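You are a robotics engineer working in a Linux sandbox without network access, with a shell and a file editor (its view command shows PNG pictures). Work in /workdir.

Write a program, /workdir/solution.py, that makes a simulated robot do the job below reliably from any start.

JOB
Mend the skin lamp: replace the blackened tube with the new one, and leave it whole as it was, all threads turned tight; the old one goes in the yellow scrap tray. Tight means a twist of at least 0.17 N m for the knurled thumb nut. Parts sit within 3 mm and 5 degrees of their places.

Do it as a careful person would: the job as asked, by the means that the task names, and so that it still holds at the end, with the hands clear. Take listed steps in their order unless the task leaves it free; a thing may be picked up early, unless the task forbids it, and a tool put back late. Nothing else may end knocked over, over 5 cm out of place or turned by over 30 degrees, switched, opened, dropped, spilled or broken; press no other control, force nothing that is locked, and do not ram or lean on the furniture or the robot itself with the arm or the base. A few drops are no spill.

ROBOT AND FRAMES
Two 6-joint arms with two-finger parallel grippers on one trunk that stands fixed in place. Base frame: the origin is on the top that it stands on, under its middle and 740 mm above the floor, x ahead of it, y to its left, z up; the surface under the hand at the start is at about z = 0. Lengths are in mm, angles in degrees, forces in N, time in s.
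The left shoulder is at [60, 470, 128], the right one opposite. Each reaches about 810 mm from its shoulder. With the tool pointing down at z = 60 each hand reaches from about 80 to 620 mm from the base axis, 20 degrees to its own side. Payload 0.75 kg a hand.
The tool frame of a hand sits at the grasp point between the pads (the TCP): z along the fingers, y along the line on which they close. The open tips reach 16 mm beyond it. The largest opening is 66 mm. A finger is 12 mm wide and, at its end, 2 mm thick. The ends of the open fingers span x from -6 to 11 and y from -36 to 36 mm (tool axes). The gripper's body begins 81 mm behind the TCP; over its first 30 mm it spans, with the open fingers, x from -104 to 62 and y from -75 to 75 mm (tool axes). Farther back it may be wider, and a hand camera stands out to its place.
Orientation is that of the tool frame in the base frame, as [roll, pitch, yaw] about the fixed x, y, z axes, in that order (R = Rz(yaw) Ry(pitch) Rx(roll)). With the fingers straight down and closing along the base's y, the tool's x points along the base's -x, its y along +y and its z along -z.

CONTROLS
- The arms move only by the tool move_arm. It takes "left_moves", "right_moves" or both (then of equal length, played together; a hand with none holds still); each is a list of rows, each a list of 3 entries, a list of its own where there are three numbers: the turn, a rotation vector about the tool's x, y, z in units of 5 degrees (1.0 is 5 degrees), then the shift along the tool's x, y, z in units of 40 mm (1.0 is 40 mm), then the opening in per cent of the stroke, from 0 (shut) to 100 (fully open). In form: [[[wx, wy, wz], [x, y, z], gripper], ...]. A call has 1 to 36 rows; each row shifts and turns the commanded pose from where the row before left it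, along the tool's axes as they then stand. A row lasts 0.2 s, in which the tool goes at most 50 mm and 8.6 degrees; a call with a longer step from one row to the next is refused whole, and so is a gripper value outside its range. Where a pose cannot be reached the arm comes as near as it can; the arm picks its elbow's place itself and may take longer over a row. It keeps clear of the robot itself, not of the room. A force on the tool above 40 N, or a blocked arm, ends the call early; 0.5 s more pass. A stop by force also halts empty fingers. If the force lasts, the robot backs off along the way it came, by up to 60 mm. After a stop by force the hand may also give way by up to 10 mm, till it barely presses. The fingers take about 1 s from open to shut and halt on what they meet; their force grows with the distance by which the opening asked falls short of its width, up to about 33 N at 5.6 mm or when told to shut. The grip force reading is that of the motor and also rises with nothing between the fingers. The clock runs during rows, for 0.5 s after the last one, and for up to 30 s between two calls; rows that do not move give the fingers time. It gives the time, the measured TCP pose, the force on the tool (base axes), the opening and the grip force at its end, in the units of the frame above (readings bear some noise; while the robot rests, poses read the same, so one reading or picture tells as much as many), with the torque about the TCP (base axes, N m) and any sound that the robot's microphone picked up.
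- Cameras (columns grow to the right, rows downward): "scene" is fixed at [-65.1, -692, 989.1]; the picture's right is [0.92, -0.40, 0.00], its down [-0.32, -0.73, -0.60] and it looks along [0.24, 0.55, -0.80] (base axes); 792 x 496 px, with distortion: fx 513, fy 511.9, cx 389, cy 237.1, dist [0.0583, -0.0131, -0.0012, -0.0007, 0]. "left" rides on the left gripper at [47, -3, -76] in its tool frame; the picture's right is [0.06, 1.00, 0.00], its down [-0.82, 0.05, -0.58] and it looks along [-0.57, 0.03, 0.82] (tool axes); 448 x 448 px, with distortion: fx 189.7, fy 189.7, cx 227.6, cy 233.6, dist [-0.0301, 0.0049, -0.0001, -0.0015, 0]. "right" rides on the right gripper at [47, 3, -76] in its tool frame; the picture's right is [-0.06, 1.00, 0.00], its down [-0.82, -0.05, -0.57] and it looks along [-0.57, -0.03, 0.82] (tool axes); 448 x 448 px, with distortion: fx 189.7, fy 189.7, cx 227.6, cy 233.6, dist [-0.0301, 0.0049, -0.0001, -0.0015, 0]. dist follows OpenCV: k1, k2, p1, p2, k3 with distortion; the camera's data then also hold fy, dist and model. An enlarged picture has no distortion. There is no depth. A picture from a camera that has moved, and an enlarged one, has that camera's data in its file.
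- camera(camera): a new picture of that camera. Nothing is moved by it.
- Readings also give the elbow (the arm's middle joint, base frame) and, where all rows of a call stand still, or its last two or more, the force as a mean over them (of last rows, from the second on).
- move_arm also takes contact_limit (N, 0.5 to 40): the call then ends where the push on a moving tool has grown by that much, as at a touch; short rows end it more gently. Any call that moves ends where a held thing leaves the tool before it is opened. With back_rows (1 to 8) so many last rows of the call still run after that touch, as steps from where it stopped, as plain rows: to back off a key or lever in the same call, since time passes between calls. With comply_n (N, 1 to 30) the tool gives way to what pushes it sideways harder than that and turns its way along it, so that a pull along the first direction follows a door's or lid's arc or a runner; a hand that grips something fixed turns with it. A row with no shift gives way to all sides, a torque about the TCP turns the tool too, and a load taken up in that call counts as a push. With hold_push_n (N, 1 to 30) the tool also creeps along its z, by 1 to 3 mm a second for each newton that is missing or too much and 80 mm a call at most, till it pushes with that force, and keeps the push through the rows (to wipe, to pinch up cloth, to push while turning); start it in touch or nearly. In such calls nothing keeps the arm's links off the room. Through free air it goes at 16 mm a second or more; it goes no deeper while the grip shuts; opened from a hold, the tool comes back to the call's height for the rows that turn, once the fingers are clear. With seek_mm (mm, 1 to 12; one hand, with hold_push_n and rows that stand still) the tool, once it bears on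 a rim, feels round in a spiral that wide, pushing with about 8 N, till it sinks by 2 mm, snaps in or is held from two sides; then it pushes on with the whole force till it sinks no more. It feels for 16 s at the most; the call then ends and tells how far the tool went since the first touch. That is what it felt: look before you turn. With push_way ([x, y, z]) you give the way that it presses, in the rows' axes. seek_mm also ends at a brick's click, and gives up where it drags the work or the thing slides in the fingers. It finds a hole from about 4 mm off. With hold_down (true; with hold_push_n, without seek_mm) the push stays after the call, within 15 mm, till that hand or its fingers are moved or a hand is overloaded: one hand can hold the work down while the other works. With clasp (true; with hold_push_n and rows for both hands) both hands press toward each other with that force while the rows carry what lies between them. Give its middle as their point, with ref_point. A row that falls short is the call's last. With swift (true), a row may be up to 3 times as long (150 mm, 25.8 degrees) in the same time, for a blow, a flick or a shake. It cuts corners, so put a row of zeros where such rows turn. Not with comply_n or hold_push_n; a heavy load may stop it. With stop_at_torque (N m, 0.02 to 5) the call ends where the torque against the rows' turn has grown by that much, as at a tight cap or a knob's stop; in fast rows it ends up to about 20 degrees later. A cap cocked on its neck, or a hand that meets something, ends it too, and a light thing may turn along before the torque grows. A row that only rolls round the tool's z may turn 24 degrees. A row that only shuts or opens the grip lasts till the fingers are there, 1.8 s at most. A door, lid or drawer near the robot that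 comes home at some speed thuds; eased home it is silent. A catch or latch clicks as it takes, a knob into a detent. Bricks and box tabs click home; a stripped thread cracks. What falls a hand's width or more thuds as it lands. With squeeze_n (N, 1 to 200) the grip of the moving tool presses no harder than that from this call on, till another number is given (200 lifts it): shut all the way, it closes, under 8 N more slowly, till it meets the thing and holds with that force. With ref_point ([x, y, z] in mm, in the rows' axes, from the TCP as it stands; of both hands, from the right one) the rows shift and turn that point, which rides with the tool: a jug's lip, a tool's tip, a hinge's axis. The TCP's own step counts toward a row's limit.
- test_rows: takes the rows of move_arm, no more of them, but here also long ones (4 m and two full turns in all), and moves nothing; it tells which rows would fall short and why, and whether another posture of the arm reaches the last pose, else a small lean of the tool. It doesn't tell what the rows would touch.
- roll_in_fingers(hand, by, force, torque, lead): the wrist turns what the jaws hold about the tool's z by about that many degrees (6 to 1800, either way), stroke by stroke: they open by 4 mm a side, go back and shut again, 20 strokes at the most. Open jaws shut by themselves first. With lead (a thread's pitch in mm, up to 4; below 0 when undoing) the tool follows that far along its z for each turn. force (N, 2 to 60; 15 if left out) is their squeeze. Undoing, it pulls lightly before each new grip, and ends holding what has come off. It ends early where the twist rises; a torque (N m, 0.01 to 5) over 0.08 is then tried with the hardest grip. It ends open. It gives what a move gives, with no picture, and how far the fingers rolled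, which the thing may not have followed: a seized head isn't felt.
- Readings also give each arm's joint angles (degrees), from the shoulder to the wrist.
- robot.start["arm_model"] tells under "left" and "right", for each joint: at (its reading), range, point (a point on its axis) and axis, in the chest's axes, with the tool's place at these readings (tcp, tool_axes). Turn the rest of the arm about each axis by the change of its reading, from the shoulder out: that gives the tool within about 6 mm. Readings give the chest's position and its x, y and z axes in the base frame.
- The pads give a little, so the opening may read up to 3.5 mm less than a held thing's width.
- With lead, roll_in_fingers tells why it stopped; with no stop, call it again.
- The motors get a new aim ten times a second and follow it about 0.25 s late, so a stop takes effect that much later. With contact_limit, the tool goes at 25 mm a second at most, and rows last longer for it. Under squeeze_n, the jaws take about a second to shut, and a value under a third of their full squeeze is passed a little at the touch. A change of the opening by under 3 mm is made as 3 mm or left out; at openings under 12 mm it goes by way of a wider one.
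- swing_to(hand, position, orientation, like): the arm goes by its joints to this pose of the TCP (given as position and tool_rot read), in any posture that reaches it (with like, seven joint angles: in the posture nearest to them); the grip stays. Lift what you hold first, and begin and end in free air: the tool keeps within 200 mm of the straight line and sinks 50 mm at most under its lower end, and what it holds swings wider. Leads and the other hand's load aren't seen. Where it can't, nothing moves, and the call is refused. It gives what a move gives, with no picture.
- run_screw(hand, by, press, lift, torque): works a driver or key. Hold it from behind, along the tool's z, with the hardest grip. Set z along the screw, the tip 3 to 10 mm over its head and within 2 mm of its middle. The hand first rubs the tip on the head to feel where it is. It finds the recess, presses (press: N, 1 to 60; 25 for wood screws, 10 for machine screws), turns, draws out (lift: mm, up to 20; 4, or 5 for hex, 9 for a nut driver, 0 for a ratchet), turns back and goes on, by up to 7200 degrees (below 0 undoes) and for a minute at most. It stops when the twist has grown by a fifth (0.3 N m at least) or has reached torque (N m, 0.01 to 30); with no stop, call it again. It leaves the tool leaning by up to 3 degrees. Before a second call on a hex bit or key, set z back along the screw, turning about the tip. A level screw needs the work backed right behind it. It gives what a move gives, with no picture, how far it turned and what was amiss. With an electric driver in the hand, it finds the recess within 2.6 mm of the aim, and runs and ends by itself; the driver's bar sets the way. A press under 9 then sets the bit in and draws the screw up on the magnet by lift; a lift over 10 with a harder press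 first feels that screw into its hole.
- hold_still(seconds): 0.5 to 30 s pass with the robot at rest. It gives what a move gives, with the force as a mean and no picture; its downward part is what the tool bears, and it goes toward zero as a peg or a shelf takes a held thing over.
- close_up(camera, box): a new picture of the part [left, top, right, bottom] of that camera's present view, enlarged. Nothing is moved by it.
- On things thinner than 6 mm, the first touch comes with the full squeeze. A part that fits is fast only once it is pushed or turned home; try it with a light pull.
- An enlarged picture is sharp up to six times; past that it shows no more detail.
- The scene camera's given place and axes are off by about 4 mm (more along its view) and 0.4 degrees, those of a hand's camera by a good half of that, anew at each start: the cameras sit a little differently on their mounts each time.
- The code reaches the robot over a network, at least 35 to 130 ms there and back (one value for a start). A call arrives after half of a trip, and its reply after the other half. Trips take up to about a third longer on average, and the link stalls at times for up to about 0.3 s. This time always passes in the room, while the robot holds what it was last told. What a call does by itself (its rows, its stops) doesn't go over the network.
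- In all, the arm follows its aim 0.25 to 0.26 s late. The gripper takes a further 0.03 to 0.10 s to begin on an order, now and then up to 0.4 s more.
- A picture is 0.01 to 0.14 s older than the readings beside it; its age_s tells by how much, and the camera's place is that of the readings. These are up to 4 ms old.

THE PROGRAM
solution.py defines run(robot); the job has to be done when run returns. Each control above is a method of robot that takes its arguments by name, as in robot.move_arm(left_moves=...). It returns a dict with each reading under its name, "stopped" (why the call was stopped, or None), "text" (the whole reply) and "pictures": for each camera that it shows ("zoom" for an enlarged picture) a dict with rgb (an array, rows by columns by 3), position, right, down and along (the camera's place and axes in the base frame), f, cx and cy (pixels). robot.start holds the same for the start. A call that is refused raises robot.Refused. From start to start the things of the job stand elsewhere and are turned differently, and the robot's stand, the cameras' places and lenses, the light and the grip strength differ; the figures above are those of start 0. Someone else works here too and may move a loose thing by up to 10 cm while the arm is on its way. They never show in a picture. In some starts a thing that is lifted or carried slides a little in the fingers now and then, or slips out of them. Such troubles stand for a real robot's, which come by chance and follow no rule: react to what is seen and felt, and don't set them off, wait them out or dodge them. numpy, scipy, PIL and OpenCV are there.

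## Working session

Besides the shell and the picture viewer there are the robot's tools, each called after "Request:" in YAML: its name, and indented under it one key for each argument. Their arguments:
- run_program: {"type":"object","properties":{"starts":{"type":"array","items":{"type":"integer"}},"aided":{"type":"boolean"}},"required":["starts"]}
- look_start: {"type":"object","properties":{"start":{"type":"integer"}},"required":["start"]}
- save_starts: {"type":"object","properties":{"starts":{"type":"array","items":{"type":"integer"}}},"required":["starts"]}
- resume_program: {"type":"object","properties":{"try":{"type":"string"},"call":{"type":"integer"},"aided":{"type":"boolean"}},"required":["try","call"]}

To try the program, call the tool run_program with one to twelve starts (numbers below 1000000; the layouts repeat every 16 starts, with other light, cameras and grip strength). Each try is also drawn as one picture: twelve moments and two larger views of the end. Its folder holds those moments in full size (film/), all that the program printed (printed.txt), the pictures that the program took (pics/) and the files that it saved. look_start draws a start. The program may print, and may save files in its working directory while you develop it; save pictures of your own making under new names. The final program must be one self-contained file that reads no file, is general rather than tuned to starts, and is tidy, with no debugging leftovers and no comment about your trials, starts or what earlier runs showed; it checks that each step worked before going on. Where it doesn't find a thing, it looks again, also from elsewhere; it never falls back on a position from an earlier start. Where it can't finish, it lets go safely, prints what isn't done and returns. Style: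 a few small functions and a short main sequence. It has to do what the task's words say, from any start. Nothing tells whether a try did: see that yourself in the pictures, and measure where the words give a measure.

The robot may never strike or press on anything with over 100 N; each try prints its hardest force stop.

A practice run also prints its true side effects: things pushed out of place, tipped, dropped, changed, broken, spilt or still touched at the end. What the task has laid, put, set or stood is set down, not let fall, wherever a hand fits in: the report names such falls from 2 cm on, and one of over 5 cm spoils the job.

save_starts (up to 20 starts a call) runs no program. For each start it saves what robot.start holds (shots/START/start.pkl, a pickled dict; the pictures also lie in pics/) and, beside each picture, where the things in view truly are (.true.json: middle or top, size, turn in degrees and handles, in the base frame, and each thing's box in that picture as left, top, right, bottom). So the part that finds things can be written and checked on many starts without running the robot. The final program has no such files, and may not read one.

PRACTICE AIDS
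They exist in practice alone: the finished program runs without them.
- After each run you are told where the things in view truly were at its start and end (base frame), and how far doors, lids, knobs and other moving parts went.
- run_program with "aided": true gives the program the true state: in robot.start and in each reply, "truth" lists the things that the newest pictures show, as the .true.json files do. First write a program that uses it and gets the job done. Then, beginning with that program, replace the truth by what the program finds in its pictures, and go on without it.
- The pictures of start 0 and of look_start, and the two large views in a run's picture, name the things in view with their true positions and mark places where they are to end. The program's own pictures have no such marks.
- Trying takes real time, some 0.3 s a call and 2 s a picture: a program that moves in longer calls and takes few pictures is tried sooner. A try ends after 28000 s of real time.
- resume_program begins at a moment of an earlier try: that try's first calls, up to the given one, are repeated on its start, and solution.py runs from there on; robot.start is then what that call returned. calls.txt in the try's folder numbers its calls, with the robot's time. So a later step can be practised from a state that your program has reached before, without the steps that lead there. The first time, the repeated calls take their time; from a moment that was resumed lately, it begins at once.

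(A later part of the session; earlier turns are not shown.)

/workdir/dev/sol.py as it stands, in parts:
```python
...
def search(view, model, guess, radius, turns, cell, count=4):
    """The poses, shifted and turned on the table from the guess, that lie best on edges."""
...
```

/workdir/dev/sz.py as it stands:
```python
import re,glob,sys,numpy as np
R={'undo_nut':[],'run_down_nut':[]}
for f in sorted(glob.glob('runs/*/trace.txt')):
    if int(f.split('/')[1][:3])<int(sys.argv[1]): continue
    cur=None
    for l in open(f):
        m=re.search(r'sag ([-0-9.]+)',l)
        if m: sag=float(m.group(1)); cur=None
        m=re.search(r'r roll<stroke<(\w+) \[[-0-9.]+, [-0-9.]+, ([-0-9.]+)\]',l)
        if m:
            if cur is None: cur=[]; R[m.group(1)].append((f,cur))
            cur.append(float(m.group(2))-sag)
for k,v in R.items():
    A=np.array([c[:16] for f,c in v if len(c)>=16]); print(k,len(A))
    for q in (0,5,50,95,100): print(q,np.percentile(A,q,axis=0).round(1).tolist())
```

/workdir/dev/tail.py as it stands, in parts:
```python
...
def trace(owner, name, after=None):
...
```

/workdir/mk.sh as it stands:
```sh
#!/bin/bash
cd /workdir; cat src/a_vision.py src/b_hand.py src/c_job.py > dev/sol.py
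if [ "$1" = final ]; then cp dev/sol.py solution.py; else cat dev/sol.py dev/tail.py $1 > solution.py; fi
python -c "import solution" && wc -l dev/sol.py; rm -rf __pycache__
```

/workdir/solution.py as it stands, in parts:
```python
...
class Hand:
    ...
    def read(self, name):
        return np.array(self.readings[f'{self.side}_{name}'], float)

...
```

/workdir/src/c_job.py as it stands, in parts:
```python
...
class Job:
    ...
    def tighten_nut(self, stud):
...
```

Request:
run_program:
  starts: [120,121,122,123,124,125,126,127,128,129,130,131]

```text
start 120: the program ran to its end; ended at 927 s after 528 calls; force stops 0; side effects: none; picture: runs/041_start120/film.png
truly, at the start (base frame, mm): lamp front cover middle [134.0, -130.0, 43.0], turned -90.0 degrees; white tube middle [84.0, -130.0, 30.0], turned -90.0 degrees; new tube middle [350.0, -358.0, 10.0], turned 24.0 degrees; knurled thumb nut middle [134.0, -43.0, 53.0], turned -90.0 degrees; knurled thumb nut middle [134.0, -217.0, 53.0], turned -90.0 degrees; blackened tube middle [184.0, -130.0, 30.0], turned -90.0 degrees; yellow scrap tray top [254.0, 160.0, 4.0], turned -90.0 degrees; lens tissue box middle [559.0, 420.0, 25.0], turned -79.0 degrees; tube packing rest middle [266.0, -400.0, 10.0], turned -79.0 degrees; yellow scrap tray middle [254.0, 160.0, 14.0], turned -90.0 degrees; drying beads tub middle [559.0, 800.0, 45.0], turned -102.0 degrees; leaflet middle [495.0, -86.0, 133.0], turned -89.0 degrees; skin lamp body middle [134.0, -198.0, 28.0], turned -90.0 degrees
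truly, at the end (base frame, mm): lamp front cover middle [130.0, -139.0, 43.0], turned -91.0 degrees; white tube middle [80.0, -139.0, 30.0], turned -90.0 degrees; new tube middle [180.0, -140.0, 30.0], turned 89.0 degrees; knurled thumb nut middle [131.0, -52.0, 53.0], turned 37.0 degrees; knurled thumb nut middle [129.0, -226.0, 53.0], turned -176.0 degrees; blackened tube middle [253.0, 160.0, 12.0], turned -90.0 degrees; yellow scrap tray top [254.0, 160.0, 4.0], turned -90.0 degrees; tube packing rest middle [266.0, -400.0, 10.0], turned -79.0 degrees; lens tissue box middle [559.0, 420.0, 25.0], turned -79.0 degrees; yellow scrap tray middle [254.0, 160.0, 14.0], turned -90.0 degrees
The lamp is mended.
calls 528 real 927

start 121: the program ran to its end; ended at 1173 s after 630 calls; force stops 0; side effects: none; picture: runs/041_start121/film.png
truly, at the start (base frame, mm): lamp front cover middle [134.0, -130.0, 43.0], turned -90.0 degrees; white tube middle [84.0, -130.0, 30.0], turned -90.0 degrees; new tube middle [222.0, -646.0, 8.0], turned 46.0 degrees; knurled thumb nut middle [134.0, -43.0, 53.0], turned -90.0 degrees; knurled thumb nut middle [134.0, -217.0, 53.0], turned -90.0 degrees; blackened tube middle [184.0, -130.0, 30.0], turned -90.0 degrees; yellow scrap tray top [254.0, 160.0, 4.0], turned -90.0 degrees; lens tissue box middle [559.0, 420.0, 25.0], turned -79.0 degrees; tube packing rest middle [194.0, -511.0, 10.0], turned -110.0 degrees; leaflet middle [472.0, -217.0, 133.0], turned -81.0 degrees; skin lamp body middle [134.0, -197.0, 28.0], turned -90.0 degrees; drying beads tub middle [559.0, 800.0, 45.0], turned -102.0 degrees; yellow scrap tray middle [254.0, 160.0, 14.0], turned -90.0 degrees
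truly, at the end (base frame, mm): lamp front cover middle [131.0, -137.0, 43.0], turned -91.0 degrees; white tube middle [81.0, -137.0, 30.0], turned -91.0 degrees; new tube middle [181.0, -138.0, 30.0], turned 89.0 degrees; knurled thumb nut middle [132.0, -51.0, 53.0], turned 35.0 degrees; knurled thumb nut middle [130.0, -224.0, 53.0], turned 71.0 degrees; blackened tube middle [256.0, 160.0, 12.0], turned -89.0 degrees; yellow scrap tray top [257.0, 160.0, 4.0], turned -90.0 degrees; tube packing rest middle [194.0, -511.0, 10.0], turned -110.0 degrees; leaflet middle [472.0, -217.0, 133.0], turned -81.0 degrees; lens tissue box middle [559.0, 420.0, 25.0], turned -79.0 degrees; yellow scrap tray middle [257.0, 160.0, 14.0], turned -90.0 degrees
run_down_nut: the nut slipped out of the fingers
run_down_nut: the nut isn't on its stud
run_down_nut: the nut slipped out of the fingers
The lamp is mended.
calls 630 real 1100

start 122: the program ran to its end; ended at 1024 s after 594 calls; force stops 0; side effects: none; picture: runs/041_start122/film.png
truly, at the start (base frame, mm): lamp front cover middle [134.0, -130.0, 43.0], turned -90.0 degrees; white tube middle [84.0, -130.0, 30.0], turned -90.0 degrees; new tube middle [302.0, -351.0, 8.0], turned -165.0 degrees; knurled thumb nut middle [134.0, -43.0, 53.0], turned -90.0 degrees; knurled thumb nut middle [134.0, -217.0, 53.0], turned -90.0 degrees; blackened tube middle [184.0, -130.0, 30.0], turned -90.0 degrees; yellow scrap tray top [254.0, 160.0, 4.0], turned -90.0 degrees; leaflet middle [476.0, -16.0, 133.0], turned -91.0 degrees; yellow scrap tray middle [254.0, 160.0, 14.0], turned -90.0 degrees; tube packing rest middle [306.0, -488.0, 10.0], turned -66.0 degrees; skin lamp body middle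 [134.0, -197.0, 28.0], turned -90.0 degrees
truly, at the end (base frame, mm): lamp front cover middle [122.0, -140.0, 43.0], turned -86.0 degrees; white tube middle [73.0, -143.0, 30.0], turned -87.0 degrees; new tube middle [173.0, -137.0, 30.0], turned -87.0 degrees; knurled thumb nut middle [117.0, -53.0, 53.0], turned 40.0 degrees; knurled thumb nut middle [128.0, -227.0, 53.0], turned -174.0 degrees; blackened tube middle [254.0, 161.0, 12.0], turned -90.0 degrees; yellow scrap tray top [257.0, 161.0, 4.0], turned -90.0 degrees; tube packing rest middle [306.0, -488.0, 10.0], turned -66.0 degrees; lens tissue box middle [559.0, 420.0, 25.0], turned -79.0 degrees; yellow scrap tray middle [257.0, 161.0, 14.0], turned -90.0 degrees
The lamp is mended.
calls 594 real 1014

start 123: the program ran to its end; ended at 978 s after 578 calls; force stops 0; side effects: none; picture: runs/041_start123/film.png
truly, at the start (base frame, mm): lamp front cover middle [134.0, -130.0, 43.0], turned -90.0 degrees; white tube middle [84.0, -130.0, 30.0], turned -90.0 degrees; new tube middle [296.0, -394.0, 10.0], turned -90.0 degrees; knurled thumb nut middle [134.0, -43.0, 53.0], turned -90.0 degrees; knurled thumb nut middle [134.0, -217.0, 53.0], turned -90.0 degrees; blackened tube middle [184.0, -130.0, 30.0], turned -90.0 degrees; yellow scrap tray top [254.0, 160.0, 4.0], turned -90.0 degrees; lens tissue box middle [559.0, 420.0, 25.0], turned -79.0 degrees; tube packing rest middle [275.0, -460.0, 10.0], turned -67.0 degrees; leaflet middle [473.0, -198.0, 133.0], turned -97.0 degrees; yellow scrap tray middle [254.0, 160.0, 14.0], turned -90.0 degrees; drying beads tub middle [559.0, 800.0, 45.0], turned -102.0 degrees
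truly, at the end (base frame, mm): lamp front cover middle [125.0, -140.0, 43.0], turned -89.0 degrees; white tube middle [75.0, -142.0, 30.0], turned -89.0 degrees; new tube middle [175.0, -140.0, 30.0], turned -89.0 degrees; knurled thumb nut middle [123.0, -54.0, 53.0], turned 26.0 degrees; knurled thumb nut middle [127.0, -228.0, 53.0], turned -175.0 degrees; blackened tube middle [254.0, 162.0, 12.0], turned -91.0 degrees; yellow scrap tray top [257.0, 161.0, 4.0], turned -91.0 degrees; tube packing rest middle [275.0, -460.0, 10.0], turned -66.0 degrees; lens tissue box middle [559.0, 420.0, 25.0], turned -79.0 degrees; leaflet middle [473.0, -198.0, 133.0], turned -97.0 degrees; yellow scrap tray middle [257.0, 161.0, 14.0], turned -91.0 degrees
The lamp is mended.
calls 578 real 953

start 124: the program ran to its end; ended at 1209 s after 667 calls; force stops 0; side effects: none; picture: runs/041_start124/film.png
truly, at the start (base frame, mm): lamp front cover middle [134.0, -130.0, 43.0], turned -90.0 degrees; white tube middle [84.0, -130.0, 30.0], turned -90.0 degrees; new tube middle [280.0, -277.0, 8.0], turned 133.0 degrees; knurled thumb nut middle [134.0, -43.0, 53.0], turned -90.0 degrees; knurled thumb nut middle [134.0, -217.0, 53.0], turned -90.0 degrees; blackened tube middle [184.0, -130.0, 30.0], turned -90.0 degrees; yellow scrap tray top [254.0, 160.0, 4.0], turned -90.0 degrees; tube packing rest middle [254.0, -470.0, 10.0], turned -90.0 degrees; lens tissue box middle [559.0, 420.0, 25.0], turned -79.0 degrees; leaflet middle [497.0, -143.0, 133.0], turned -87.0 degrees; yellow scrap tray middle [254.0, 160.0, 14.0], turned -90.0 degrees; drying beads tub middle [559.0, 800.0, 45.0], turned -102.0 degrees; skin lamp body middle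 [134.0, -198.0, 28.0], turned -90.0 degrees
truly, at the end (base frame, mm): lamp front cover middle [134.0, -134.0, 43.0], turned -90.0 degrees; white tube middle [84.0, -134.0, 30.0], turned -90.0 degrees; new tube middle [184.0, -135.0, 30.0], turned -90.0 degrees; knurled thumb nut middle [134.0, -48.0, 53.0], turned 22.0 degrees; knurled thumb nut middle [133.0, -222.0, 53.0], turned -30.0 degrees; blackened tube middle [251.0, 161.0, 12.0], turned -89.0 degrees; yellow scrap tray top [254.0, 160.0, 4.0], turned -90.0 degrees; tube packing rest middle [254.0, -470.0, 10.0], turned -90.0 degrees; lens tissue box middle [559.0, 420.0, 25.0], turned -79.0 degrees; yellow scrap tray middle [254.0, 160.0, 14.0], turned -90.0 degrees; leaflet middle [497.0, -143.0, 133.0], turned -87.0 degrees
run_down_nut: the nut slipped out of the fingers
run_down_nut: the nut isn't on its stud
The lamp is mended.
calls 667 real 1125

start 125: the program ran to its end; ended at 930 s after 541 calls; force stops 0; side effects: none; picture: runs/041_start125/film.png
truly, at the start (base frame, mm): lamp front cover middle [134.0, -130.0, 43.0], turned -90.0 degrees; white tube middle [84.0, -130.0, 30.0], turned -90.0 degrees; new tube middle [325.0, -401.0, 8.0], turned 81.0 degrees; knurled thumb nut middle [134.0, -43.0, 53.0], turned -90.0 degrees; knurled thumb nut middle [134.0, -217.0, 53.0], turned -90.0 degrees; blackened tube middle [184.0, -130.0, 30.0], turned -90.0 degrees; yellow scrap tray top [254.0, 160.0, 4.0], turned -90.0 degrees; tube packing rest middle [254.0, -470.0, 10.0], turned -90.0 degrees; lens tissue box middle [559.0, 420.0, 25.0], turned -79.0 degrees; leaflet middle [482.0, -243.0, 133.0], turned -96.0 degrees; drying beads tub middle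 [559.0, 800.0, 45.0], turned -102.0 degrees; yellow scrap tray middle [254.0, 160.0, 14.0], turned -90.0 degrees; skin lamp body middle [134.0, -197.0, 28.0], turned -90.0 degrees
truly, at the end (base frame, mm): lamp front cover middle [132.0, -135.0, 43.0], turned -89.0 degrees; white tube middle [82.0, -137.0, 30.0], turned -89.0 degrees; new tube middle [182.0, -135.0, 30.0], turned 91.0 degrees; knurled thumb nut middle [130.0, -49.0, 53.0], turned 37.0 degrees; knurled thumb nut middle [134.0, -223.0, 53.0], turned -173.0 degrees; blackened tube middle [257.0, 163.0, 12.0], turned -89.0 degrees; yellow scrap tray top [251.0, 159.0, 4.0], turned -89.0 degrees; tube packing rest middle [254.0, -470.0, 10.0], turned -90.0 degrees; leaflet middle [482.0, -243.0, 133.0], turned -96.0 degrees; lens tissue box middle [559.0, 420.0, 25.0], turned -79.0 degrees; yellow scrap tray middle [251.0, 159.0, 14.0], turned -89.0 degrees
The lamp is mended.
calls 541 real 912

start 126: the program ran to its end; ended at 1043 s after 595 calls; force stops 0; side effects: none; picture: runs/041_start126/film.png
truly, at the start (base frame, mm): lamp front cover middle [134.0, -130.0, 43.0], turned -90.0 degrees; white tube middle [84.0, -130.0, 30.0], turned -90.0 degrees; new tube middle [333.0, -493.0, 8.0], turned 97.0 degrees; knurled thumb nut middle [134.0, -43.0, 53.0], turned -90.0 degrees; knurled thumb nut middle [134.0, -217.0, 53.0], turned -90.0 degrees; blackened tube middle [184.0, -130.0, 30.0], turned -90.0 degrees; yellow scrap tray top [254.0, 160.0, 4.0], turned -90.0 degrees; tube packing rest middle [254.0, -470.0, 10.0], turned -90.0 degrees; lens tissue box middle [559.0, 420.0, 25.0], turned -79.0 degrees; leaflet middle [449.0, -168.0, 133.0],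 turned -86.0 degrees; skin lamp body middle [134.0, -197.0, 28.0], turned -90.0 degrees; yellow scrap tray middle [254.0, 160.0, 14.0], turned -90.0 degrees; drying beads tub middle [559.0, 800.0, 45.0], turned -102.0 degrees
truly, at the end (base frame, mm): lamp front cover middle [126.0, -145.0, 43.0], turned -88.0 degrees; white tube middle [76.0, -145.0, 30.0], turned -88.0 degrees; new tube middle [176.0, -142.0, 30.0], turned -88.0 degrees; knurled thumb nut middle [123.0, -57.0, 53.0], turned 27.0 degrees; knurled thumb nut middle [129.0, -231.0, 53.0], turned -174.0 degrees; blackened tube middle [251.0, 161.0, 12.0], turned -90.0 degrees; yellow scrap tray top [254.0, 160.0, 4.0], turned -90.0 degrees; tube packing rest middle [254.0, -470.0, 10.0], turned -90.0 degrees; lens tissue box middle [559.0, 420.0, 25.0], turned -79.0 degrees; leaflet middle [449.0, -168.0, 133.0], turned -86.0 degrees; yellow scrap tray middle [254.0, 160.0, 14.0], turned -90.0 degrees
The lamp is mended.
calls 595 real 1013

start 127: the program ran to its end; ended at 1003 s after 572 calls; force stops 0; side effects: none; picture: runs/041_start127/film.png
truly, at the start (base frame, mm): lamp front cover middle [134.0, -130.0, 43.0], turned -90.0 degrees; white tube middle [84.0, -130.0, 30.0], turned -90.0 degrees; new tube middle [304.0, -391.0, 16.0], turned 78.0 degrees; knurled thumb nut middle [134.0, -43.0, 53.0], turned -90.0 degrees; knurled thumb nut middle [134.0, -217.0, 53.0], turned -90.0 degrees; blackened tube middle [184.0, -130.0, 30.0], turned -90.0 degrees; yellow scrap tray top [254.0, 160.0, 4.0], turned -90.0 degrees; leaflet middle [475.0, -283.0, 133.0], turned -94.0 degrees; tube packing rest middle [286.0, -497.0, 10.0], turned -97.0 degrees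; lens tissue box middle [559.0, 420.0, 25.0], turned -79.0 degrees; skin lamp body middle [134.0, -198.0, 28.0], turned -90.0 degrees; drying beads tub middle [559.0, 800.0, 45.0], turned -102.0 degrees; yellow scrap tray middle [254.0, 160.0, 14.0], turned -90.0 degrees
truly, at the end (base frame, mm): lamp front cover middle [122.0, -148.0, 43.0], turned -86.0 degrees; white tube middle [74.0, -153.0, 30.0], turned -86.0 degrees; new tube middle [173.0, -145.0, 30.0], turned 94.0 degrees; knurled thumb nut middle [117.0, -62.0, 53.0], turned 46.0 degrees; knurled thumb nut middle [130.0, -235.0, 53.0], turned -170.0 degrees; blackened tube middle [253.0, 162.0, 12.0], turned -91.0 degrees; yellow scrap tray top [257.0, 160.0, 4.0], turned -90.0 degrees; tube packing rest middle [284.0, -497.0, 10.0], turned -96.0 degrees; leaflet middle [475.0, -283.0, 133.0], turned -94.0 degrees; lens tissue box middle [559.0, 420.0, 25.0], turned -79.0 degrees; yellow scrap tray middle [257.0, 160.0, 14.0], turned -90.0 degrees; skin lamp body middle [129.0, -216.0, 28.0], turned -86.0 degrees
The lamp is mended.
calls 572 real 1000

start 128: the program ran to its end; ended at 972 s after 556 calls; force stops 0; side effects: none; picture: runs/041_start128/film.png
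truly, at the start (base frame, mm): lamp front cover middle [134.0, -130.0, 43.0], turned -90.0 degrees; white tube middle [84.0, -130.0, 30.0], turned -90.0 degrees; new tube middle [300.0, -514.0, 10.0], turned 135.0 degrees; knurled thumb nut middle [134.0, -43.0, 53.0], turned -90.0 degrees; knurled thumb nut middle [134.0, -217.0, 53.0], turned -90.0 degrees; blackened tube middle [184.0, -130.0, 30.0], turned -90.0 degrees; yellow scrap tray top [254.0, 160.0, 4.0], turned -90.0 degrees; lens tissue box middle [559.0, 420.0, 25.0], turned -79.0 degrees; tube packing rest middle [246.0, -483.0, 10.0], turned -77.0 degrees; leaflet middle [466.0, -169.0, 133.0], turned -83.0 degrees; yellow scrap tray middle [254.0, 160.0, 14.0], turned -90.0 degrees; drying beads tub middle [559.0, 800.0, 45.0], turned -102.0 degrees; skin lamp body middle [134.0, -198.0, 28.0], turned -90.0 degrees
truly, at the end (base frame, mm): lamp front cover middle [127.0, -145.0, 43.0], turned -87.0 degrees; white tube middle [78.0, -147.0, 30.0], turned -88.0 degrees; new tube middle [177.0, -143.0, 30.0], turned -87.0 degrees; knurled thumb nut middle [124.0, -58.0, 53.0], turned 40.0 degrees; knurled thumb nut middle [131.0, -232.0, 53.0], turned -175.0 degrees; blackened tube middle [255.0, 163.0, 12.0], turned -89.0 degrees; yellow scrap tray top [249.0, 161.0, 4.0], turned -89.0 degrees; tube packing rest middle [246.0, -483.0, 10.0], turned -77.0 degrees; lens tissue box middle [559.0, 420.0, 25.0], turned -79.0 degrees; leaflet middle [466.0, -169.0, 133.0], turned -83.0 degrees; yellow scrap tray middle [249.0, 161.0, 14.0], turned -89.0 degrees; skin lamp body middle [130.0, -212.0, 28.0], turned -88.0 degrees
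The lamp is mended.
calls 556 real 959

start 129: the program ran to its end; ended at 988 s after 572 calls; force stops 0; side effects: none; picture: runs/041_start129/film.png
truly, at the start (base frame, mm): lamp front cover middle [134.0, -130.0, 43.0], turned -90.0 degrees; white tube middle [84.0, -130.0, 30.0], turned -90.0 degrees; new tube middle [304.0, -340.0, 8.0], turned -91.0 degrees; knurled thumb nut middle [134.0, -43.0, 53.0], turned -90.0 degrees; knurled thumb nut middle [134.0, -217.0, 53.0], turned -90.0 degrees; blackened tube middle [184.0, -130.0, 30.0], turned -90.0 degrees; yellow scrap tray top [254.0, 160.0, 4.0], turned -90.0 degrees; leaflet middle [442.0, -153.0, 133.0], turned -86.0 degrees; lens tissue box middle [559.0, 420.0, 25.0], turned -79.0 degrees; tube packing rest middle [254.0, -470.0, 10.0], turned -90.0 degrees; skin lamp body middle [134.0, -198.0, 28.0], turned -90.0 degrees; drying beads tub middle [559.0, 800.0, 45.0], turned -102.0 degrees; yellow scrap tray middle [254.0, 160.0, 14.0], turned -90.0 degrees
truly, at the end (base frame, mm): lamp front cover middle [127.0, -141.0, 43.0], turned -89.0 degrees; white tube middle [78.0, -142.0, 30.0], turned -89.0 degrees; new tube middle [178.0, -141.0, 30.0], turned -89.0 degrees; knurled thumb nut middle [126.0, -55.0, 53.0], turned 36.0 degrees; knurled thumb nut middle [129.0, -229.0, 53.0], turned -170.0 degrees; blackened tube middle [258.0, 162.0, 12.0], turned -88.0 degrees; yellow scrap tray top [252.0, 159.0, 4.0], turned -89.0 degrees; tube packing rest middle [254.0, -470.0, 10.0], turned -90.0 degrees; leaflet middle [442.0, -153.0, 133.0], turned -86.0 degrees; yellow scrap tray middle [252.0, 159.0, 14.0], turned -89.0 degrees
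The lamp is mended.
calls 572 real 982

start 130: the program ran to its end; ended at 1364 s after 776 calls; force stops 0; side effects: none; picture: runs/041_start130/film.png
truly, at the start (base frame, mm): lamp front cover middle [134.0, -130.0, 43.0], turned -90.0 degrees; white tube middle [84.0, -130.0, 30.0], turned -90.0 degrees; new tube middle [313.0, -467.0, 11.0], turned 177.0 degrees; knurled thumb nut middle [134.0, -43.0, 53.0], turned -90.0 degrees; knurled thumb nut middle [134.0, -217.0, 53.0], turned -90.0 degrees; blackened tube middle [184.0, -130.0, 30.0], turned -90.0 degrees; yellow scrap tray top [254.0, 160.0, 4.0], turned -90.0 degrees; tube packing rest middle [269.0, -473.0, 10.0], turned -99.0 degrees; lens tissue box middle [559.0, 420.0, 25.0], turned -79.0 degrees; leaflet middle [463.0, -195.0, 133.0], turned -78.0 degrees; skin lamp body middle [134.0, -197.0, 28.0], turned -90.0 degrees; yellow scrap tray middle [254.0, 160.0, 14.0], turned -90.0 degrees; drying beads tub middle [559.0, 800.0, 45.0], turned -102.0 degrees
truly, at the end (base frame, mm): lamp front cover middle [127.0, -138.0, 43.0], turned -90.0 degrees; white tube middle [77.0, -138.0, 30.0], turned -90.0 degrees; new tube middle [177.0, -138.0, 30.0], turned -90.0 degrees; knurled thumb nut middle [127.0, -51.0, 53.0], turned 37.0 degrees; knurled thumb nut middle [128.0, -225.0, 53.0], turned -61.0 degrees; blackened tube middle [266.0, 160.0, 12.0], turned -90.0 degrees; yellow scrap tray top [253.0, 159.0, 4.0], turned -89.0 degrees; tube packing rest middle [269.0, -473.0, 10.0], turned -99.0 degrees; lens tissue box middle [559.0, 420.0, 25.0], turned -79.0 degrees; leaflet middle [463.0, -195.0, 133.0], turned -78.0 degrees; yellow scrap tray middle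 [253.0, 159.0, 14.0], turned -89.0 degrees
take_off_nut: the nut slipped out of the fingers
take_off_nut: the nut isn't on its stud
The lamp is mended.
calls 776 real 1240

start 131: the program ran to its end; ended at 1807 s after 953 calls; force stops 0; side effects: none; picture: runs/041_start131/film.png
truly, at the start (base frame, mm): lamp front cover middle [134.0, -130.0, 43.0], turned -90.0 degrees; white tube middle [84.0, -130.0, 30.0], turned -90.0 degrees; new tube middle [350.0, -445.0, 8.0], turned -61.0 degrees; knurled thumb nut middle [134.0, -43.0, 53.0], turned -90.0 degrees; knurled thumb nut middle [134.0, -217.0, 53.0], turned -90.0 degrees; blackened tube middle [184.0, -130.0, 30.0], turned -90.0 degrees; yellow scrap tray top [254.0, 160.0, 4.0], turned -90.0 degrees; lens tissue box middle [559.0, 420.0, 25.0], turned -79.0 degrees; tube packing rest middle [254.0, -470.0, 10.0], turned -90.0 degrees; leaflet middle [443.0, -125.0, 133.0], turned -97.0 degrees; skin lamp body middle [134.0, -198.0, 28.0], turned -90.0 degrees; yellow scrap tray middle [254.0, 160.0, 14.0], turned -90.0 degrees; drying beads tub middle [559.0, 800.0, 45.0], turned -102.0 degrees
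truly, at the end (base frame, mm): lamp front cover middle [128.0, -142.0, 43.0], turned -90.0 degrees; white tube middle [79.0, -143.0, 30.0], turned -89.0 degrees; new tube middle [179.0, -141.0, 30.0], turned 90.0 degrees; knurled thumb nut middle [128.0, -55.0, 53.0], turned -5.0 degrees; knurled thumb nut middle [130.0, -229.0, 53.0], turned -168.0 degrees; blackened tube middle [252.0, 168.0, 12.0], turned -90.0 degrees; yellow scrap tray top [256.0, 165.0, 4.0], turned -91.0 degrees; tube packing rest middle [254.0, -470.0, 10.0], turned -90.0 degrees; lens tissue box middle [559.0, 420.0, 25.0], turned -79.0 degrees; yellow scrap tray middle [256.0, 165.0, 14.0], turned -91.0 degrees; leaflet middle [443.0, -125.0, 133.0], turned -97.0 degrees; skin lamp body middle [130.0, -210.0, 28.0], turned -89.0 degrees
take_off_nut: the nut slipped out of the fingers
take_off_nut: the nut isn't on its stud
take_off_nut: the lying nut slipped out of the fingers
take_off_nut: the nut slipped out of the fingers
put_in_tube: something is in the way of the fingers
The lamp is mended.
calls 953 real 1558
```

```bash
cd /workdir; ls runs/041_start121; for s in 121 124 130 131; do echo == $s; grep -n -B6 "TROUBLE.*slipped" runs/041_start$s/trace.txt | sed -E "s/, /,/g" | cut -c1-170; done
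```

```text
calls.txt
film
film.png
log00.part
pics
printed.txt
solution.py
states.pkl
trace.txt
views.pkl
== 121
503-  lined nut [-0.    0.74 -1.05  0.24 -0.19 -0.08] tilt [1.62 0.59 0.  ] sag -2.7 held [0.0,0.0,0.0,0.0,0.0,0.0]
504-  #435 805.8 r roll<jaws<reach [217.5,-281.1,39.4] J -37.4 F [-0.9,-0.6,2.1] Mz -0.06 w 34.0   
505-  #436 808.9 r go<lower<reach [218.3,-280.1,15.4] J -37.5 F [1.7,4.3,-0.2] Mz 0.03 w 34.0 {'contact_limit': 6} row 13 the force on the tool changed  
506-  short 0.8 [0.6  1.34 0.85 0.15 0.01 0.12]
507-  #437 810.1 r roll<jaws<grip [218.8,-280.6,15.4] J -37.5 F [4.0,6.3,-0.2] Mz 0.05 w 23.2   
508-  #438 812.1 r go<travel<line_up [215.2,-284.4,85.4] J -37.7 F [-3.9,-4.1,-1.2] Mz 0.05 w 0.0  row 6 the held thing left the tool;  
509:!! TROUBLE ('the nut slipped out of the fingers',) #438
--
548-  #464 860.7 r roll<jaws<reach [194.7,-332.2,66.5] J -142.1 F [-1.1,-0.2,1.5] Mz 0.01 w 38.0   
549-  #465 865.9 r go<lower<reach [193.4,-332.2,16.6] J -145.4 F [3.0,3.0,0.6] Mz 0.03 w 38.0 {'contact_limit': 6} row 21 the force on the tool changed  
550-  short -1.2 [-0.43 -0.47 -1.16  0.18  0.13 -0.18]
551-  #466 866.9 r roll<jaws<move_nut [193.3,-332.3,16.7] J -145.5 F [3.5,2.3,-0.3] Mz 0.07 w 22.9   
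552-  #467 867.7 r roll<jaws<grip [193.3,-332.3,16.7] J -145.5 F [3.3,2.6,0.0] Mz 0.05 w 22.9   
553-  #468 869.5 r go<travel<set_down [189.3,-335.4,94.4] J -141.2 F [-1.6,-0.9,0.7] Mz 0.03 w 0.0  row 5 the held thing left the tool;  
554:!! TROUBLE ('the nut slipped out of the fingers',) #468
== 124
548-  lined nut [ 0.11  0.36  0.16 -0.08  0.02  0.07] tilt [0.3  0.75 0.  ] sag 3.7 held [0.0,0.0,0.0,0.0,0.0,0.0]
549-  #474 855.5 r roll<jaws<reach [211.6,-299.1,42.6] J -40.8 F [2.1,2.7,3.1] Mz -0.04 w 34.0   
550-  #475 858.8 r go<lower<reach [212.7,-299.0,17.2] J -41.0 F [0.4,0.1,4.3] Mz 0.04 w 34.0 {'contact_limit': 6} row 14 the force on the tool changed  
551-  short 0.3 [ 1.01 -0.04  0.26  0.11  0.11 -0.23]
552-  #476 860.2 r roll<jaws<grip [211.3,-298.9,17.2] J -40.8 F [3.8,6.7,2.1] Mz -0.01 w 22.8   
553-  #477 862.0 r go<travel<line_up [208.0,-304.5,94.1] J -40.9 F [-2.5,-2.1,-1.9] Mz 0.0 w 0.0  row 4 the held thing left the tool;  
554:!! TROUBLE ('the nut slipped out of the fingers',) #477
== 130
177-  #168 286.1 r roll<face<undo_nut [132.9,-223.7,68.0] J -13.0 F [0.5,1.9,-0.7] Mz 0.08 w 33.9   
178-  #169 287.2 r roll<jaws<grip [132.9,-223.7,68.0] J -12.5 F [1.8,1.5,0.1] Mz 0.02 w 22.7   
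179-  #170 289.2 r go<rise<undo_nut [132.6,-224.7,87.8] J -12.3 F [0.7,1.0,-6.7] Mz -0.01 w 22.7   
180-  @171 nut 10 [132.6,-223.5,70.7,-0.1,0.2,85.9] [(62,0.98)] []
181-  @171 lamp 20 [138.2,-135.9,0.0,0.0,-0.1,86.8] [(149,0.77),(42,0.18)] []
182-  #172 292.5 r go<travel<set_down [215.9,-288.4,90.9] J -40.5 F [0.4,-0.6,-0.2] Mz 0.01 w 0.0  row 11 the held thing left the tool;  
183:!! TROUBLE ('the nut slipped out of the fingers',) #172
== 131
95-  #93 163.6 r roll<face<undo_nut [135.4,-46.4,69.6] J 154.1 F [0.7,5.2,0.7] Mz -0.02 w 34.0   
96-  #94 164.8 r roll<jaws<grip [135.5,-47.2,69.4] J 154.1 F [-0.5,-0.7,0.9] Mz 0.03 w 23.0   
97-  #95 166.8 r go<rise<undo_nut [135.0,-49.5,84.8] J 154.1 F [-0.2,2.2,-6.9] Mz 0.0 w 23.0   
98-  @96 nut 10 [135.1,-50.5,66.2,-1.2,0.1,91.4] [(61,0.95)] []
99-  @96 lamp 20 [137.4,-135.2,0.1,-0.0,0.0,91.3] [(159,0.73),(112,0.51)] []
100-  #97 169.8 r go<travel<set_down [186.3,19.0,96.6] J 150.9 F [-1.2,-5.8,-1.3] Mz 0.0 w 0.0  row 10 the held thing left the tool;  
101:!! TROUBLE ('the nut slipped out of the fingers',) #97
--
339-  #264 525.3 r roll<jaws<reach [303.3,-724.6,64.2] J -45.1 F [0.1,1.3,2.6] Mz -0.06 w 38.0   
340-  #265 530.1 r go<lower<reach [305.9,-727.5,17.0] J -41.6 F [0.1,1.0,4.0] Mz -0.16 w 38.0 {'contact_limit': 6}  
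341-  short 0.9 [ 1.14 -1.64  0.89  0.24 -0.07  0.04]
342-  #266 531.2 r roll<jaws<move_nut [305.4,-726.0,15.1] J -41.1 F [0.3,0.9,5.4] Mz -0.04 w 23.9   
343-  #267 532.0 r roll<jaws<grip [305.5,-726.0,15.1] J -41.1 F [0.8,1.2,5.0] Mz -0.09 w 23.9   
344-  #268 534.9 r go<travel<set_down [300.9,-729.3,44.7] J -61.8 F [0.8,-0.3,-0.4] Mz -0.03 w 0.0  row 10 the held thing left the tool;  
345:!! TROUBLE ('the lying nut slipped out of the fingers',) #268
--
469-  lined nut [ 0.26  0.1  -0.86  0.44 -0.3  -0.4 ] tilt [0.09 0.08 0.  ] sag 0.2 held [0.0,0.0,0.0,0.0,0.0,0.0]
470-  #366 731.6 r roll<jaws<reach [294.2,-726.7,43.2] J -137.4 F [1.9,-1.6,3.4] Mz -0.03 w 34.0   
471-  #367 735.0 r go<lower<reach [294.0,-727.5,16.0] J -137.4 F [0.7,0.3,-0.3] Mz -0.06 w 34.2 {'contact_limit': 6} row 14 the force on the tool changed  
472-  short -1.3 [-0.14 -0.4  -1.26  0.04 -0.1   0.1 ]
473-  #368 736.0 r roll<jaws<grip [294.1,-726.9,16.0] J -137.4 F [3.6,-5.3,-0.3] Mz -0.02 w 23.8   
474-  #369 739.6 r go<travel<set_down [274.1,-593.0,82.0] J -119.4 F [3.9,-3.5,0.8] Mz -0.04 w 0.0  row 12 the held thing left the tool;  
475:!! TROUBLE ('the nut slipped out of the fingers',) #369
```

View /workdir/runs/041_start131/film.png

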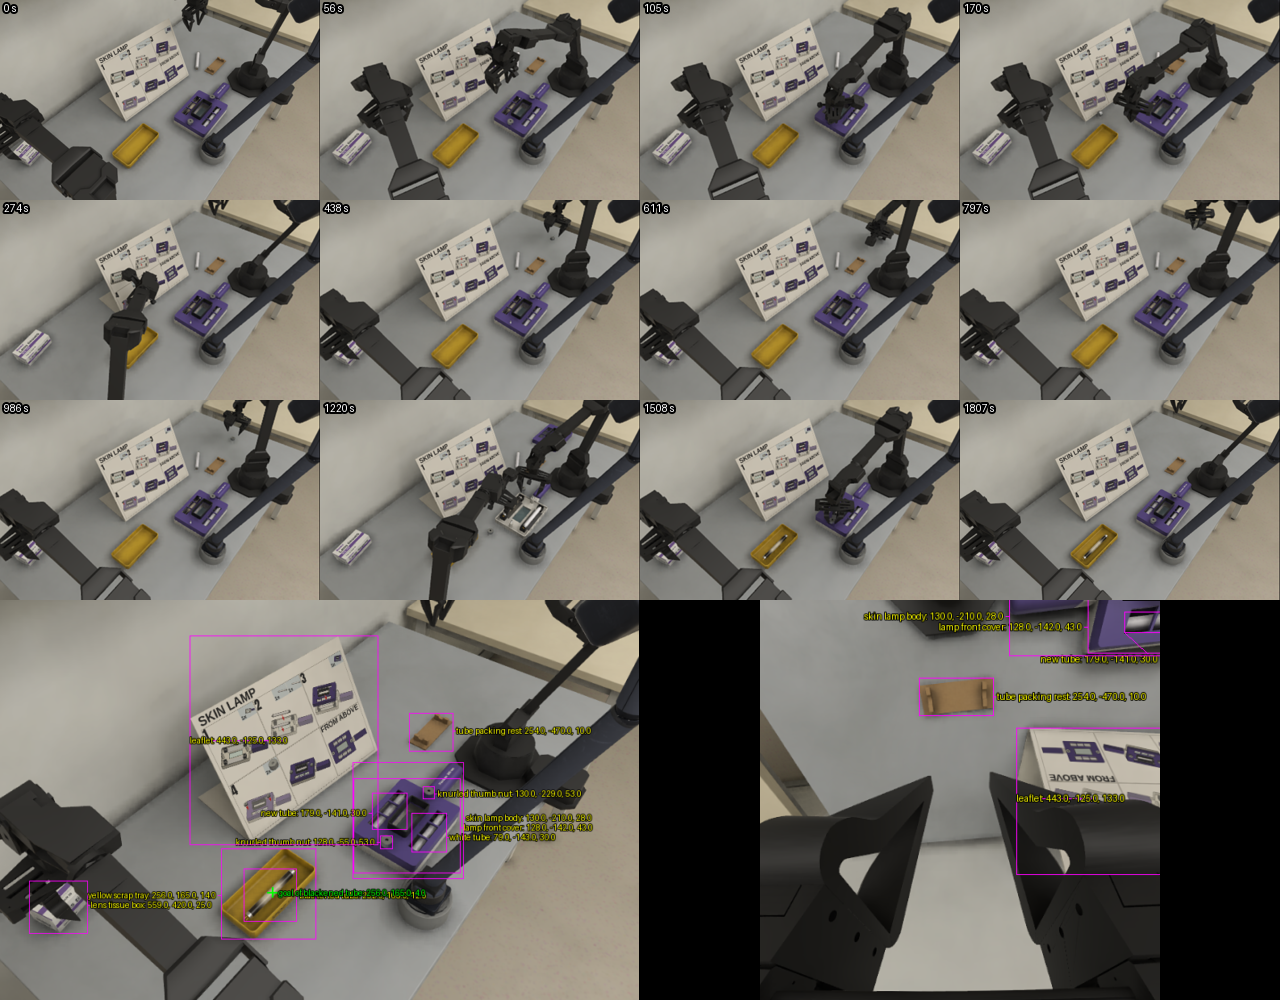

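```bash
cd /workdir && cat > dev/tw.py <<'E'
import re,glob,sys
for f in sorted(glob.glob(f'runs/{sys.argv[1]}*/trace.txt')):
    R=[]
    for l in open(f):
        if l.startswith('== tighten_nut'): R.append([])
        m=re.search(r'r roll<tighten_nut.* Mz ([-0-9.]+)',l)
        if m: R[-1].append(float(m.group(1)))
    print(f[5:17],[(len(r),r[1:3],r[-4:]) for r in R])
E
python dev/tw.py 041; python dev/sz.py 41; python dev/peck.py 41 | tail -20; tail -5 runs/041_start120/calls.txt | cut -c1-200
```

```text
041_start120 [(23, [0.07, 0.07], [0.17, 0.27, 0.35, 0.38]), (23, [0.0, -0.02], [0.24, 0.28, 0.33, 0.43])]
041_start121 [(24, [-0.03, 0.09], [0.17, 0.29, 0.35, 0.39]), (24, [-0.01, -0.03], [0.26, 0.22, 0.4, 0.43])]
041_start122 [(23, [-0.01, 0.05], [0.27, 0.33, 0.36, 0.53]), (24, [0.12, 0.1], [0.07, 0.26, 0.4, 0.43])]
041_start123 [(26, [-0.01, 0.11], [0.16, 0.29, 0.34, 0.38]), (22, [0.05, 0.04], [0.13, 0.26, 0.45, 0.34])]
041_start124 [(27, [0.0, 0.05], [0.14, 0.27, 0.36, 0.4]), (22, [-0.03, -0.04], [0.29, 0.3, 0.35, 0.37])]
041_start125 [(24, [0.08, 0.06], [0.29, 0.26, 0.43, 0.42]), (22, [0.07, 0.08], [0.16, 0.13, 0.35, 0.41])]
041_start126 [(35, [0.02, 0.05], [0.22, 0.21, 0.34, 0.42]), (22, [0.06, 0.02], [0.3, 0.32, 0.36, 0.54])]
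041_start127 [(22, [0.09, 0.09], [0.24, 0.26, 0.35, 0.4]), (22, [0.0, 0.11], [0.23, 0.27, 0.36, 0.39])]
041_start128 [(23, [0.04, 0.08], [0.28, 0.29, 0.4, 0.48]), (23, [0.12, 0.03], [0.2, 0.27, 0.37, 0.44])]
041_start129 [(18, [0.06, 0.02], [0.25, 0.28, 0.37, 0.35]), (21, [0.08, 0.09], [0.3, 0.33, 0.35, 0.42])]
041_start130 [(23, [0.01, 0.03], [0.25, 0.3, 0.33, 0.4]), (30, [0.08, 0.11], [0.27, 0.32, 0.36, 0.54])]
041_start131 [(25, [0.07, 0.1], [0.07, 0.22, 0.37, 0.52]), (21, [0.01, 0.0], [0.24, 0.28, 0.36, 0.46])]
undo_nut 24
0 [64.4, 62.7, 61.9, 61.3, 61.8, 62.3, 62.5, 63.5, 64.5, 64.5, 64.6, 64.8, 64.9, 66.2, 66.6, 66.6]
5 [64.8, 63.3, 62.7, 62.1, 61.9, 62.6, 63.4, 64.0, 65.0, 65.1, 65.5, 66.1, 66.1, 66.3, 66.8, 66.9]
50 [65.6, 64.6, 63.8, 63.9, 64.0, 64.8, 65.3, 65.9, 66.6, 66.5, 66.7, 67.2, 67.1, 67.2, 67.6, 67.6]
95 [67.0, 66.6, 65.2, 65.3, 65.3, 66.0, 66.0, 67.2, 68.0, 68.0, 68.2, 68.5, 68.6, 68.7, 69.2, 69.3]
100 [67.3, 66.7, 65.5, 65.5, 65.7, 66.0, 66.1, 67.8, 68.6, 68.6, 68.4, 69.1, 69.1, 68.8, 69.7, 69.7]
run_down_nut 24
0 [64.9, 61.4, 60.7, 60.8, 60.6, 60.7, 60.6, 62.2, 62.4, 63.1, 63.6, 63.8, 63.7, 65.2, 65.3, 65.3]
5 [65.1, 62.6, 61.7, 61.9, 61.9, 61.3, 62.0, 62.5, 63.1, 63.3, 64.6, 64.9, 64.9, 65.4, 65.3, 65.4]
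50 [65.8, 64.6, 63.3, 63.4, 63.6, 63.4, 64.0, 65.6, 65.3, 65.6, 66.0, 66.0, 66.0, 66.1, 66.0, 66.0]
95 [66.8, 65.7, 64.6, 64.6, 65.9, 65.7, 65.8, 66.7, 66.9, 67.0, 67.2, 67.0, 67.0, 66.9, 66.5, 66.5]
100 [67.0, 65.9, 65.0, 64.7, 66.2, 66.1, 66.1, 66.8, 66.9, 67.0, 67.2, 67.1, 67.1, 67.0, 67.0, 67.0]
041_122 pick (-0.5, 1.6) [(-0.5, -0.4, None)] 
041_122 pick (0.0, -1.6) [(0.1, -1.2, None)] 
041_123 pick (-0.3, 1.5) [(3.6, -0.3, None), (3.6, 0.1, None), (-0.6, 0.6, None)] 
041_123 pick (1.4, 2.4) [(-0.6, -0.8, None)] 
041_124 pick (-1.6, -0.6) [(0.7, -0.8, None)] 
041_124 pick (1.5, 3.8) [(-0.8, -0.3, None)] 
041_125 pick (-0.3, 3.7) [(-0.6, -0.4, None)] 
041_125 pick (0.8, 0.4) [(-0.9, 0.1, None)] 
041_126 pick (0.4, -0.3) [(4.8, -0.3, None), (3.6, -0.0, None), (-0.4, 0.6, None)] 
041_126 pick (1.1, 0.6) [(-0.0, -1.2, None)] 
041_127 pick (2.8, 1.2) [(-0.2, -0.6, None)] 
041_127 pick (0.3, 0.1) [(-0.3, -0.7, None)] 
041_128 pick (5.1, 3.2) [(-0.2, -0.2, None)] 
041_128 pick (1.2, -1.2) [(-0.1, -0.7, None)] 
041_129 pick (0.3, -0.5) [(-0.2, -0.3, None)] 
041_129 pick (0.0, -0.9) [(-0.8, -0.1, None)] 
041_130 pick (-1.0, 1.8) [(3.8, 0.3, None), (-1.5, 0.5, None)] 
041_130 pick (0.1, 0.6) [(1.8, -0.6, None)] 
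041_131 pick (-0.6, 2.1) [(-0.6, -0.0, None)] 
041_131 pick (0.1, 0.3) [(-0.5, -0.2, None)] 
524 917.0 s move_arm
525 917.9 s move_arm
526 920.3 s move_arm
527 922.3 s move_arm
528 927.1 s move_arm
```

```bash
cd /workdir && ./mk.sh final && awk 'length>120' solution.py; python -m pyflakes solution.py 2>&1 | head; grep -nE "open\(|pickle|truth|print\(" solution.py; python - <<'E'
import re
s=open('/workdir/solution.py').read()
for n in set(re.findall(r'def (\w+)',s))|set(re.findall(r'\b[A-Z_]{3,}\b',s)):
    if len(re.findall(r'\b'+n+r'\b',s))<2: print('unused',n)
E
grep -n "#" solution.py | cut -c1-140
```

```text
1144 dev/sol.py
python3.13: No module named pyflakes
788:                print(f'{step.__name__}: {trouble}')
1144:    print('Not done: ' + ', '.join(step.__name__ for step, *_ in steps) if steps else 'The lamp is mended.')
unused INTER_LINEAR
unused BORDER_REPLICATE
22:# ---------------------------------------------------------------- geometry
80:# ---------------------------------------------------------------- edge models
81:# A model gives the edges that show from an eye. Across an edge the named map of the picture,
82:# times gain, falls from inside to outside; on mirroring metal it may go either way.
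171:# ---------------------------------------------------------------- vision
225:    # The steepest change of colour gives the edge to a fraction of a pixel.
384:        score[points[..., 0] > 400] = -1  # the print on the things at the back looks alike
392:# ---------------------------------------------------------------- hands
399:DESCENT = 12  # the most that a row goes down
400:LEANING_HEIGHT = 180  # higher up the wrist can't lean
401:# Places to look for things, ahead of an arm's foot and inward from it.
460:    # Moving
539:        for limit in (6, 8, 11, 12, 12, 12):  # the joints' friction can pass for a light touch
546:    # Gripping
568:    # Seeing
678:# ---------------------------------------------------------------- the job
680:STUDS, SEATS = (87, -87), (50, -50)  # along and across the lamp
682:PAD = 3  # the middle of the fingertips, along the tool's x
683:STROKE, THREAD = 270, 2170  # degrees
684:FIRM_TWIST, LEAST_TWIST = .36, .28  # N m as read, with the wrist's friction in them
686:# Ways to get at a nut in a nook: the hand's turn from the crowded side, its lean, and whether it drags the nut out.
815:    # Nuts
868:        view.hide(np.r_[ring(62, 0, 12)[0], ring(62, 40, 12)[0]])  # the trunk's foot
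950:        self.on_stud.add(stud)  # the first place to look, should it slip out
986:    # Cover
1007:        if hand.load:  # it hides the lamp
1026:    # Tubes
1029:        tube.twins = apply(self.lamp.pose, [(0, -self.seat, 0), (69, 0, 0), (-69, 0, 0)])  # and the pairs of cradles
1113:        if hand.load and self.tries % 2 == 0:  # for a fresh grip
```

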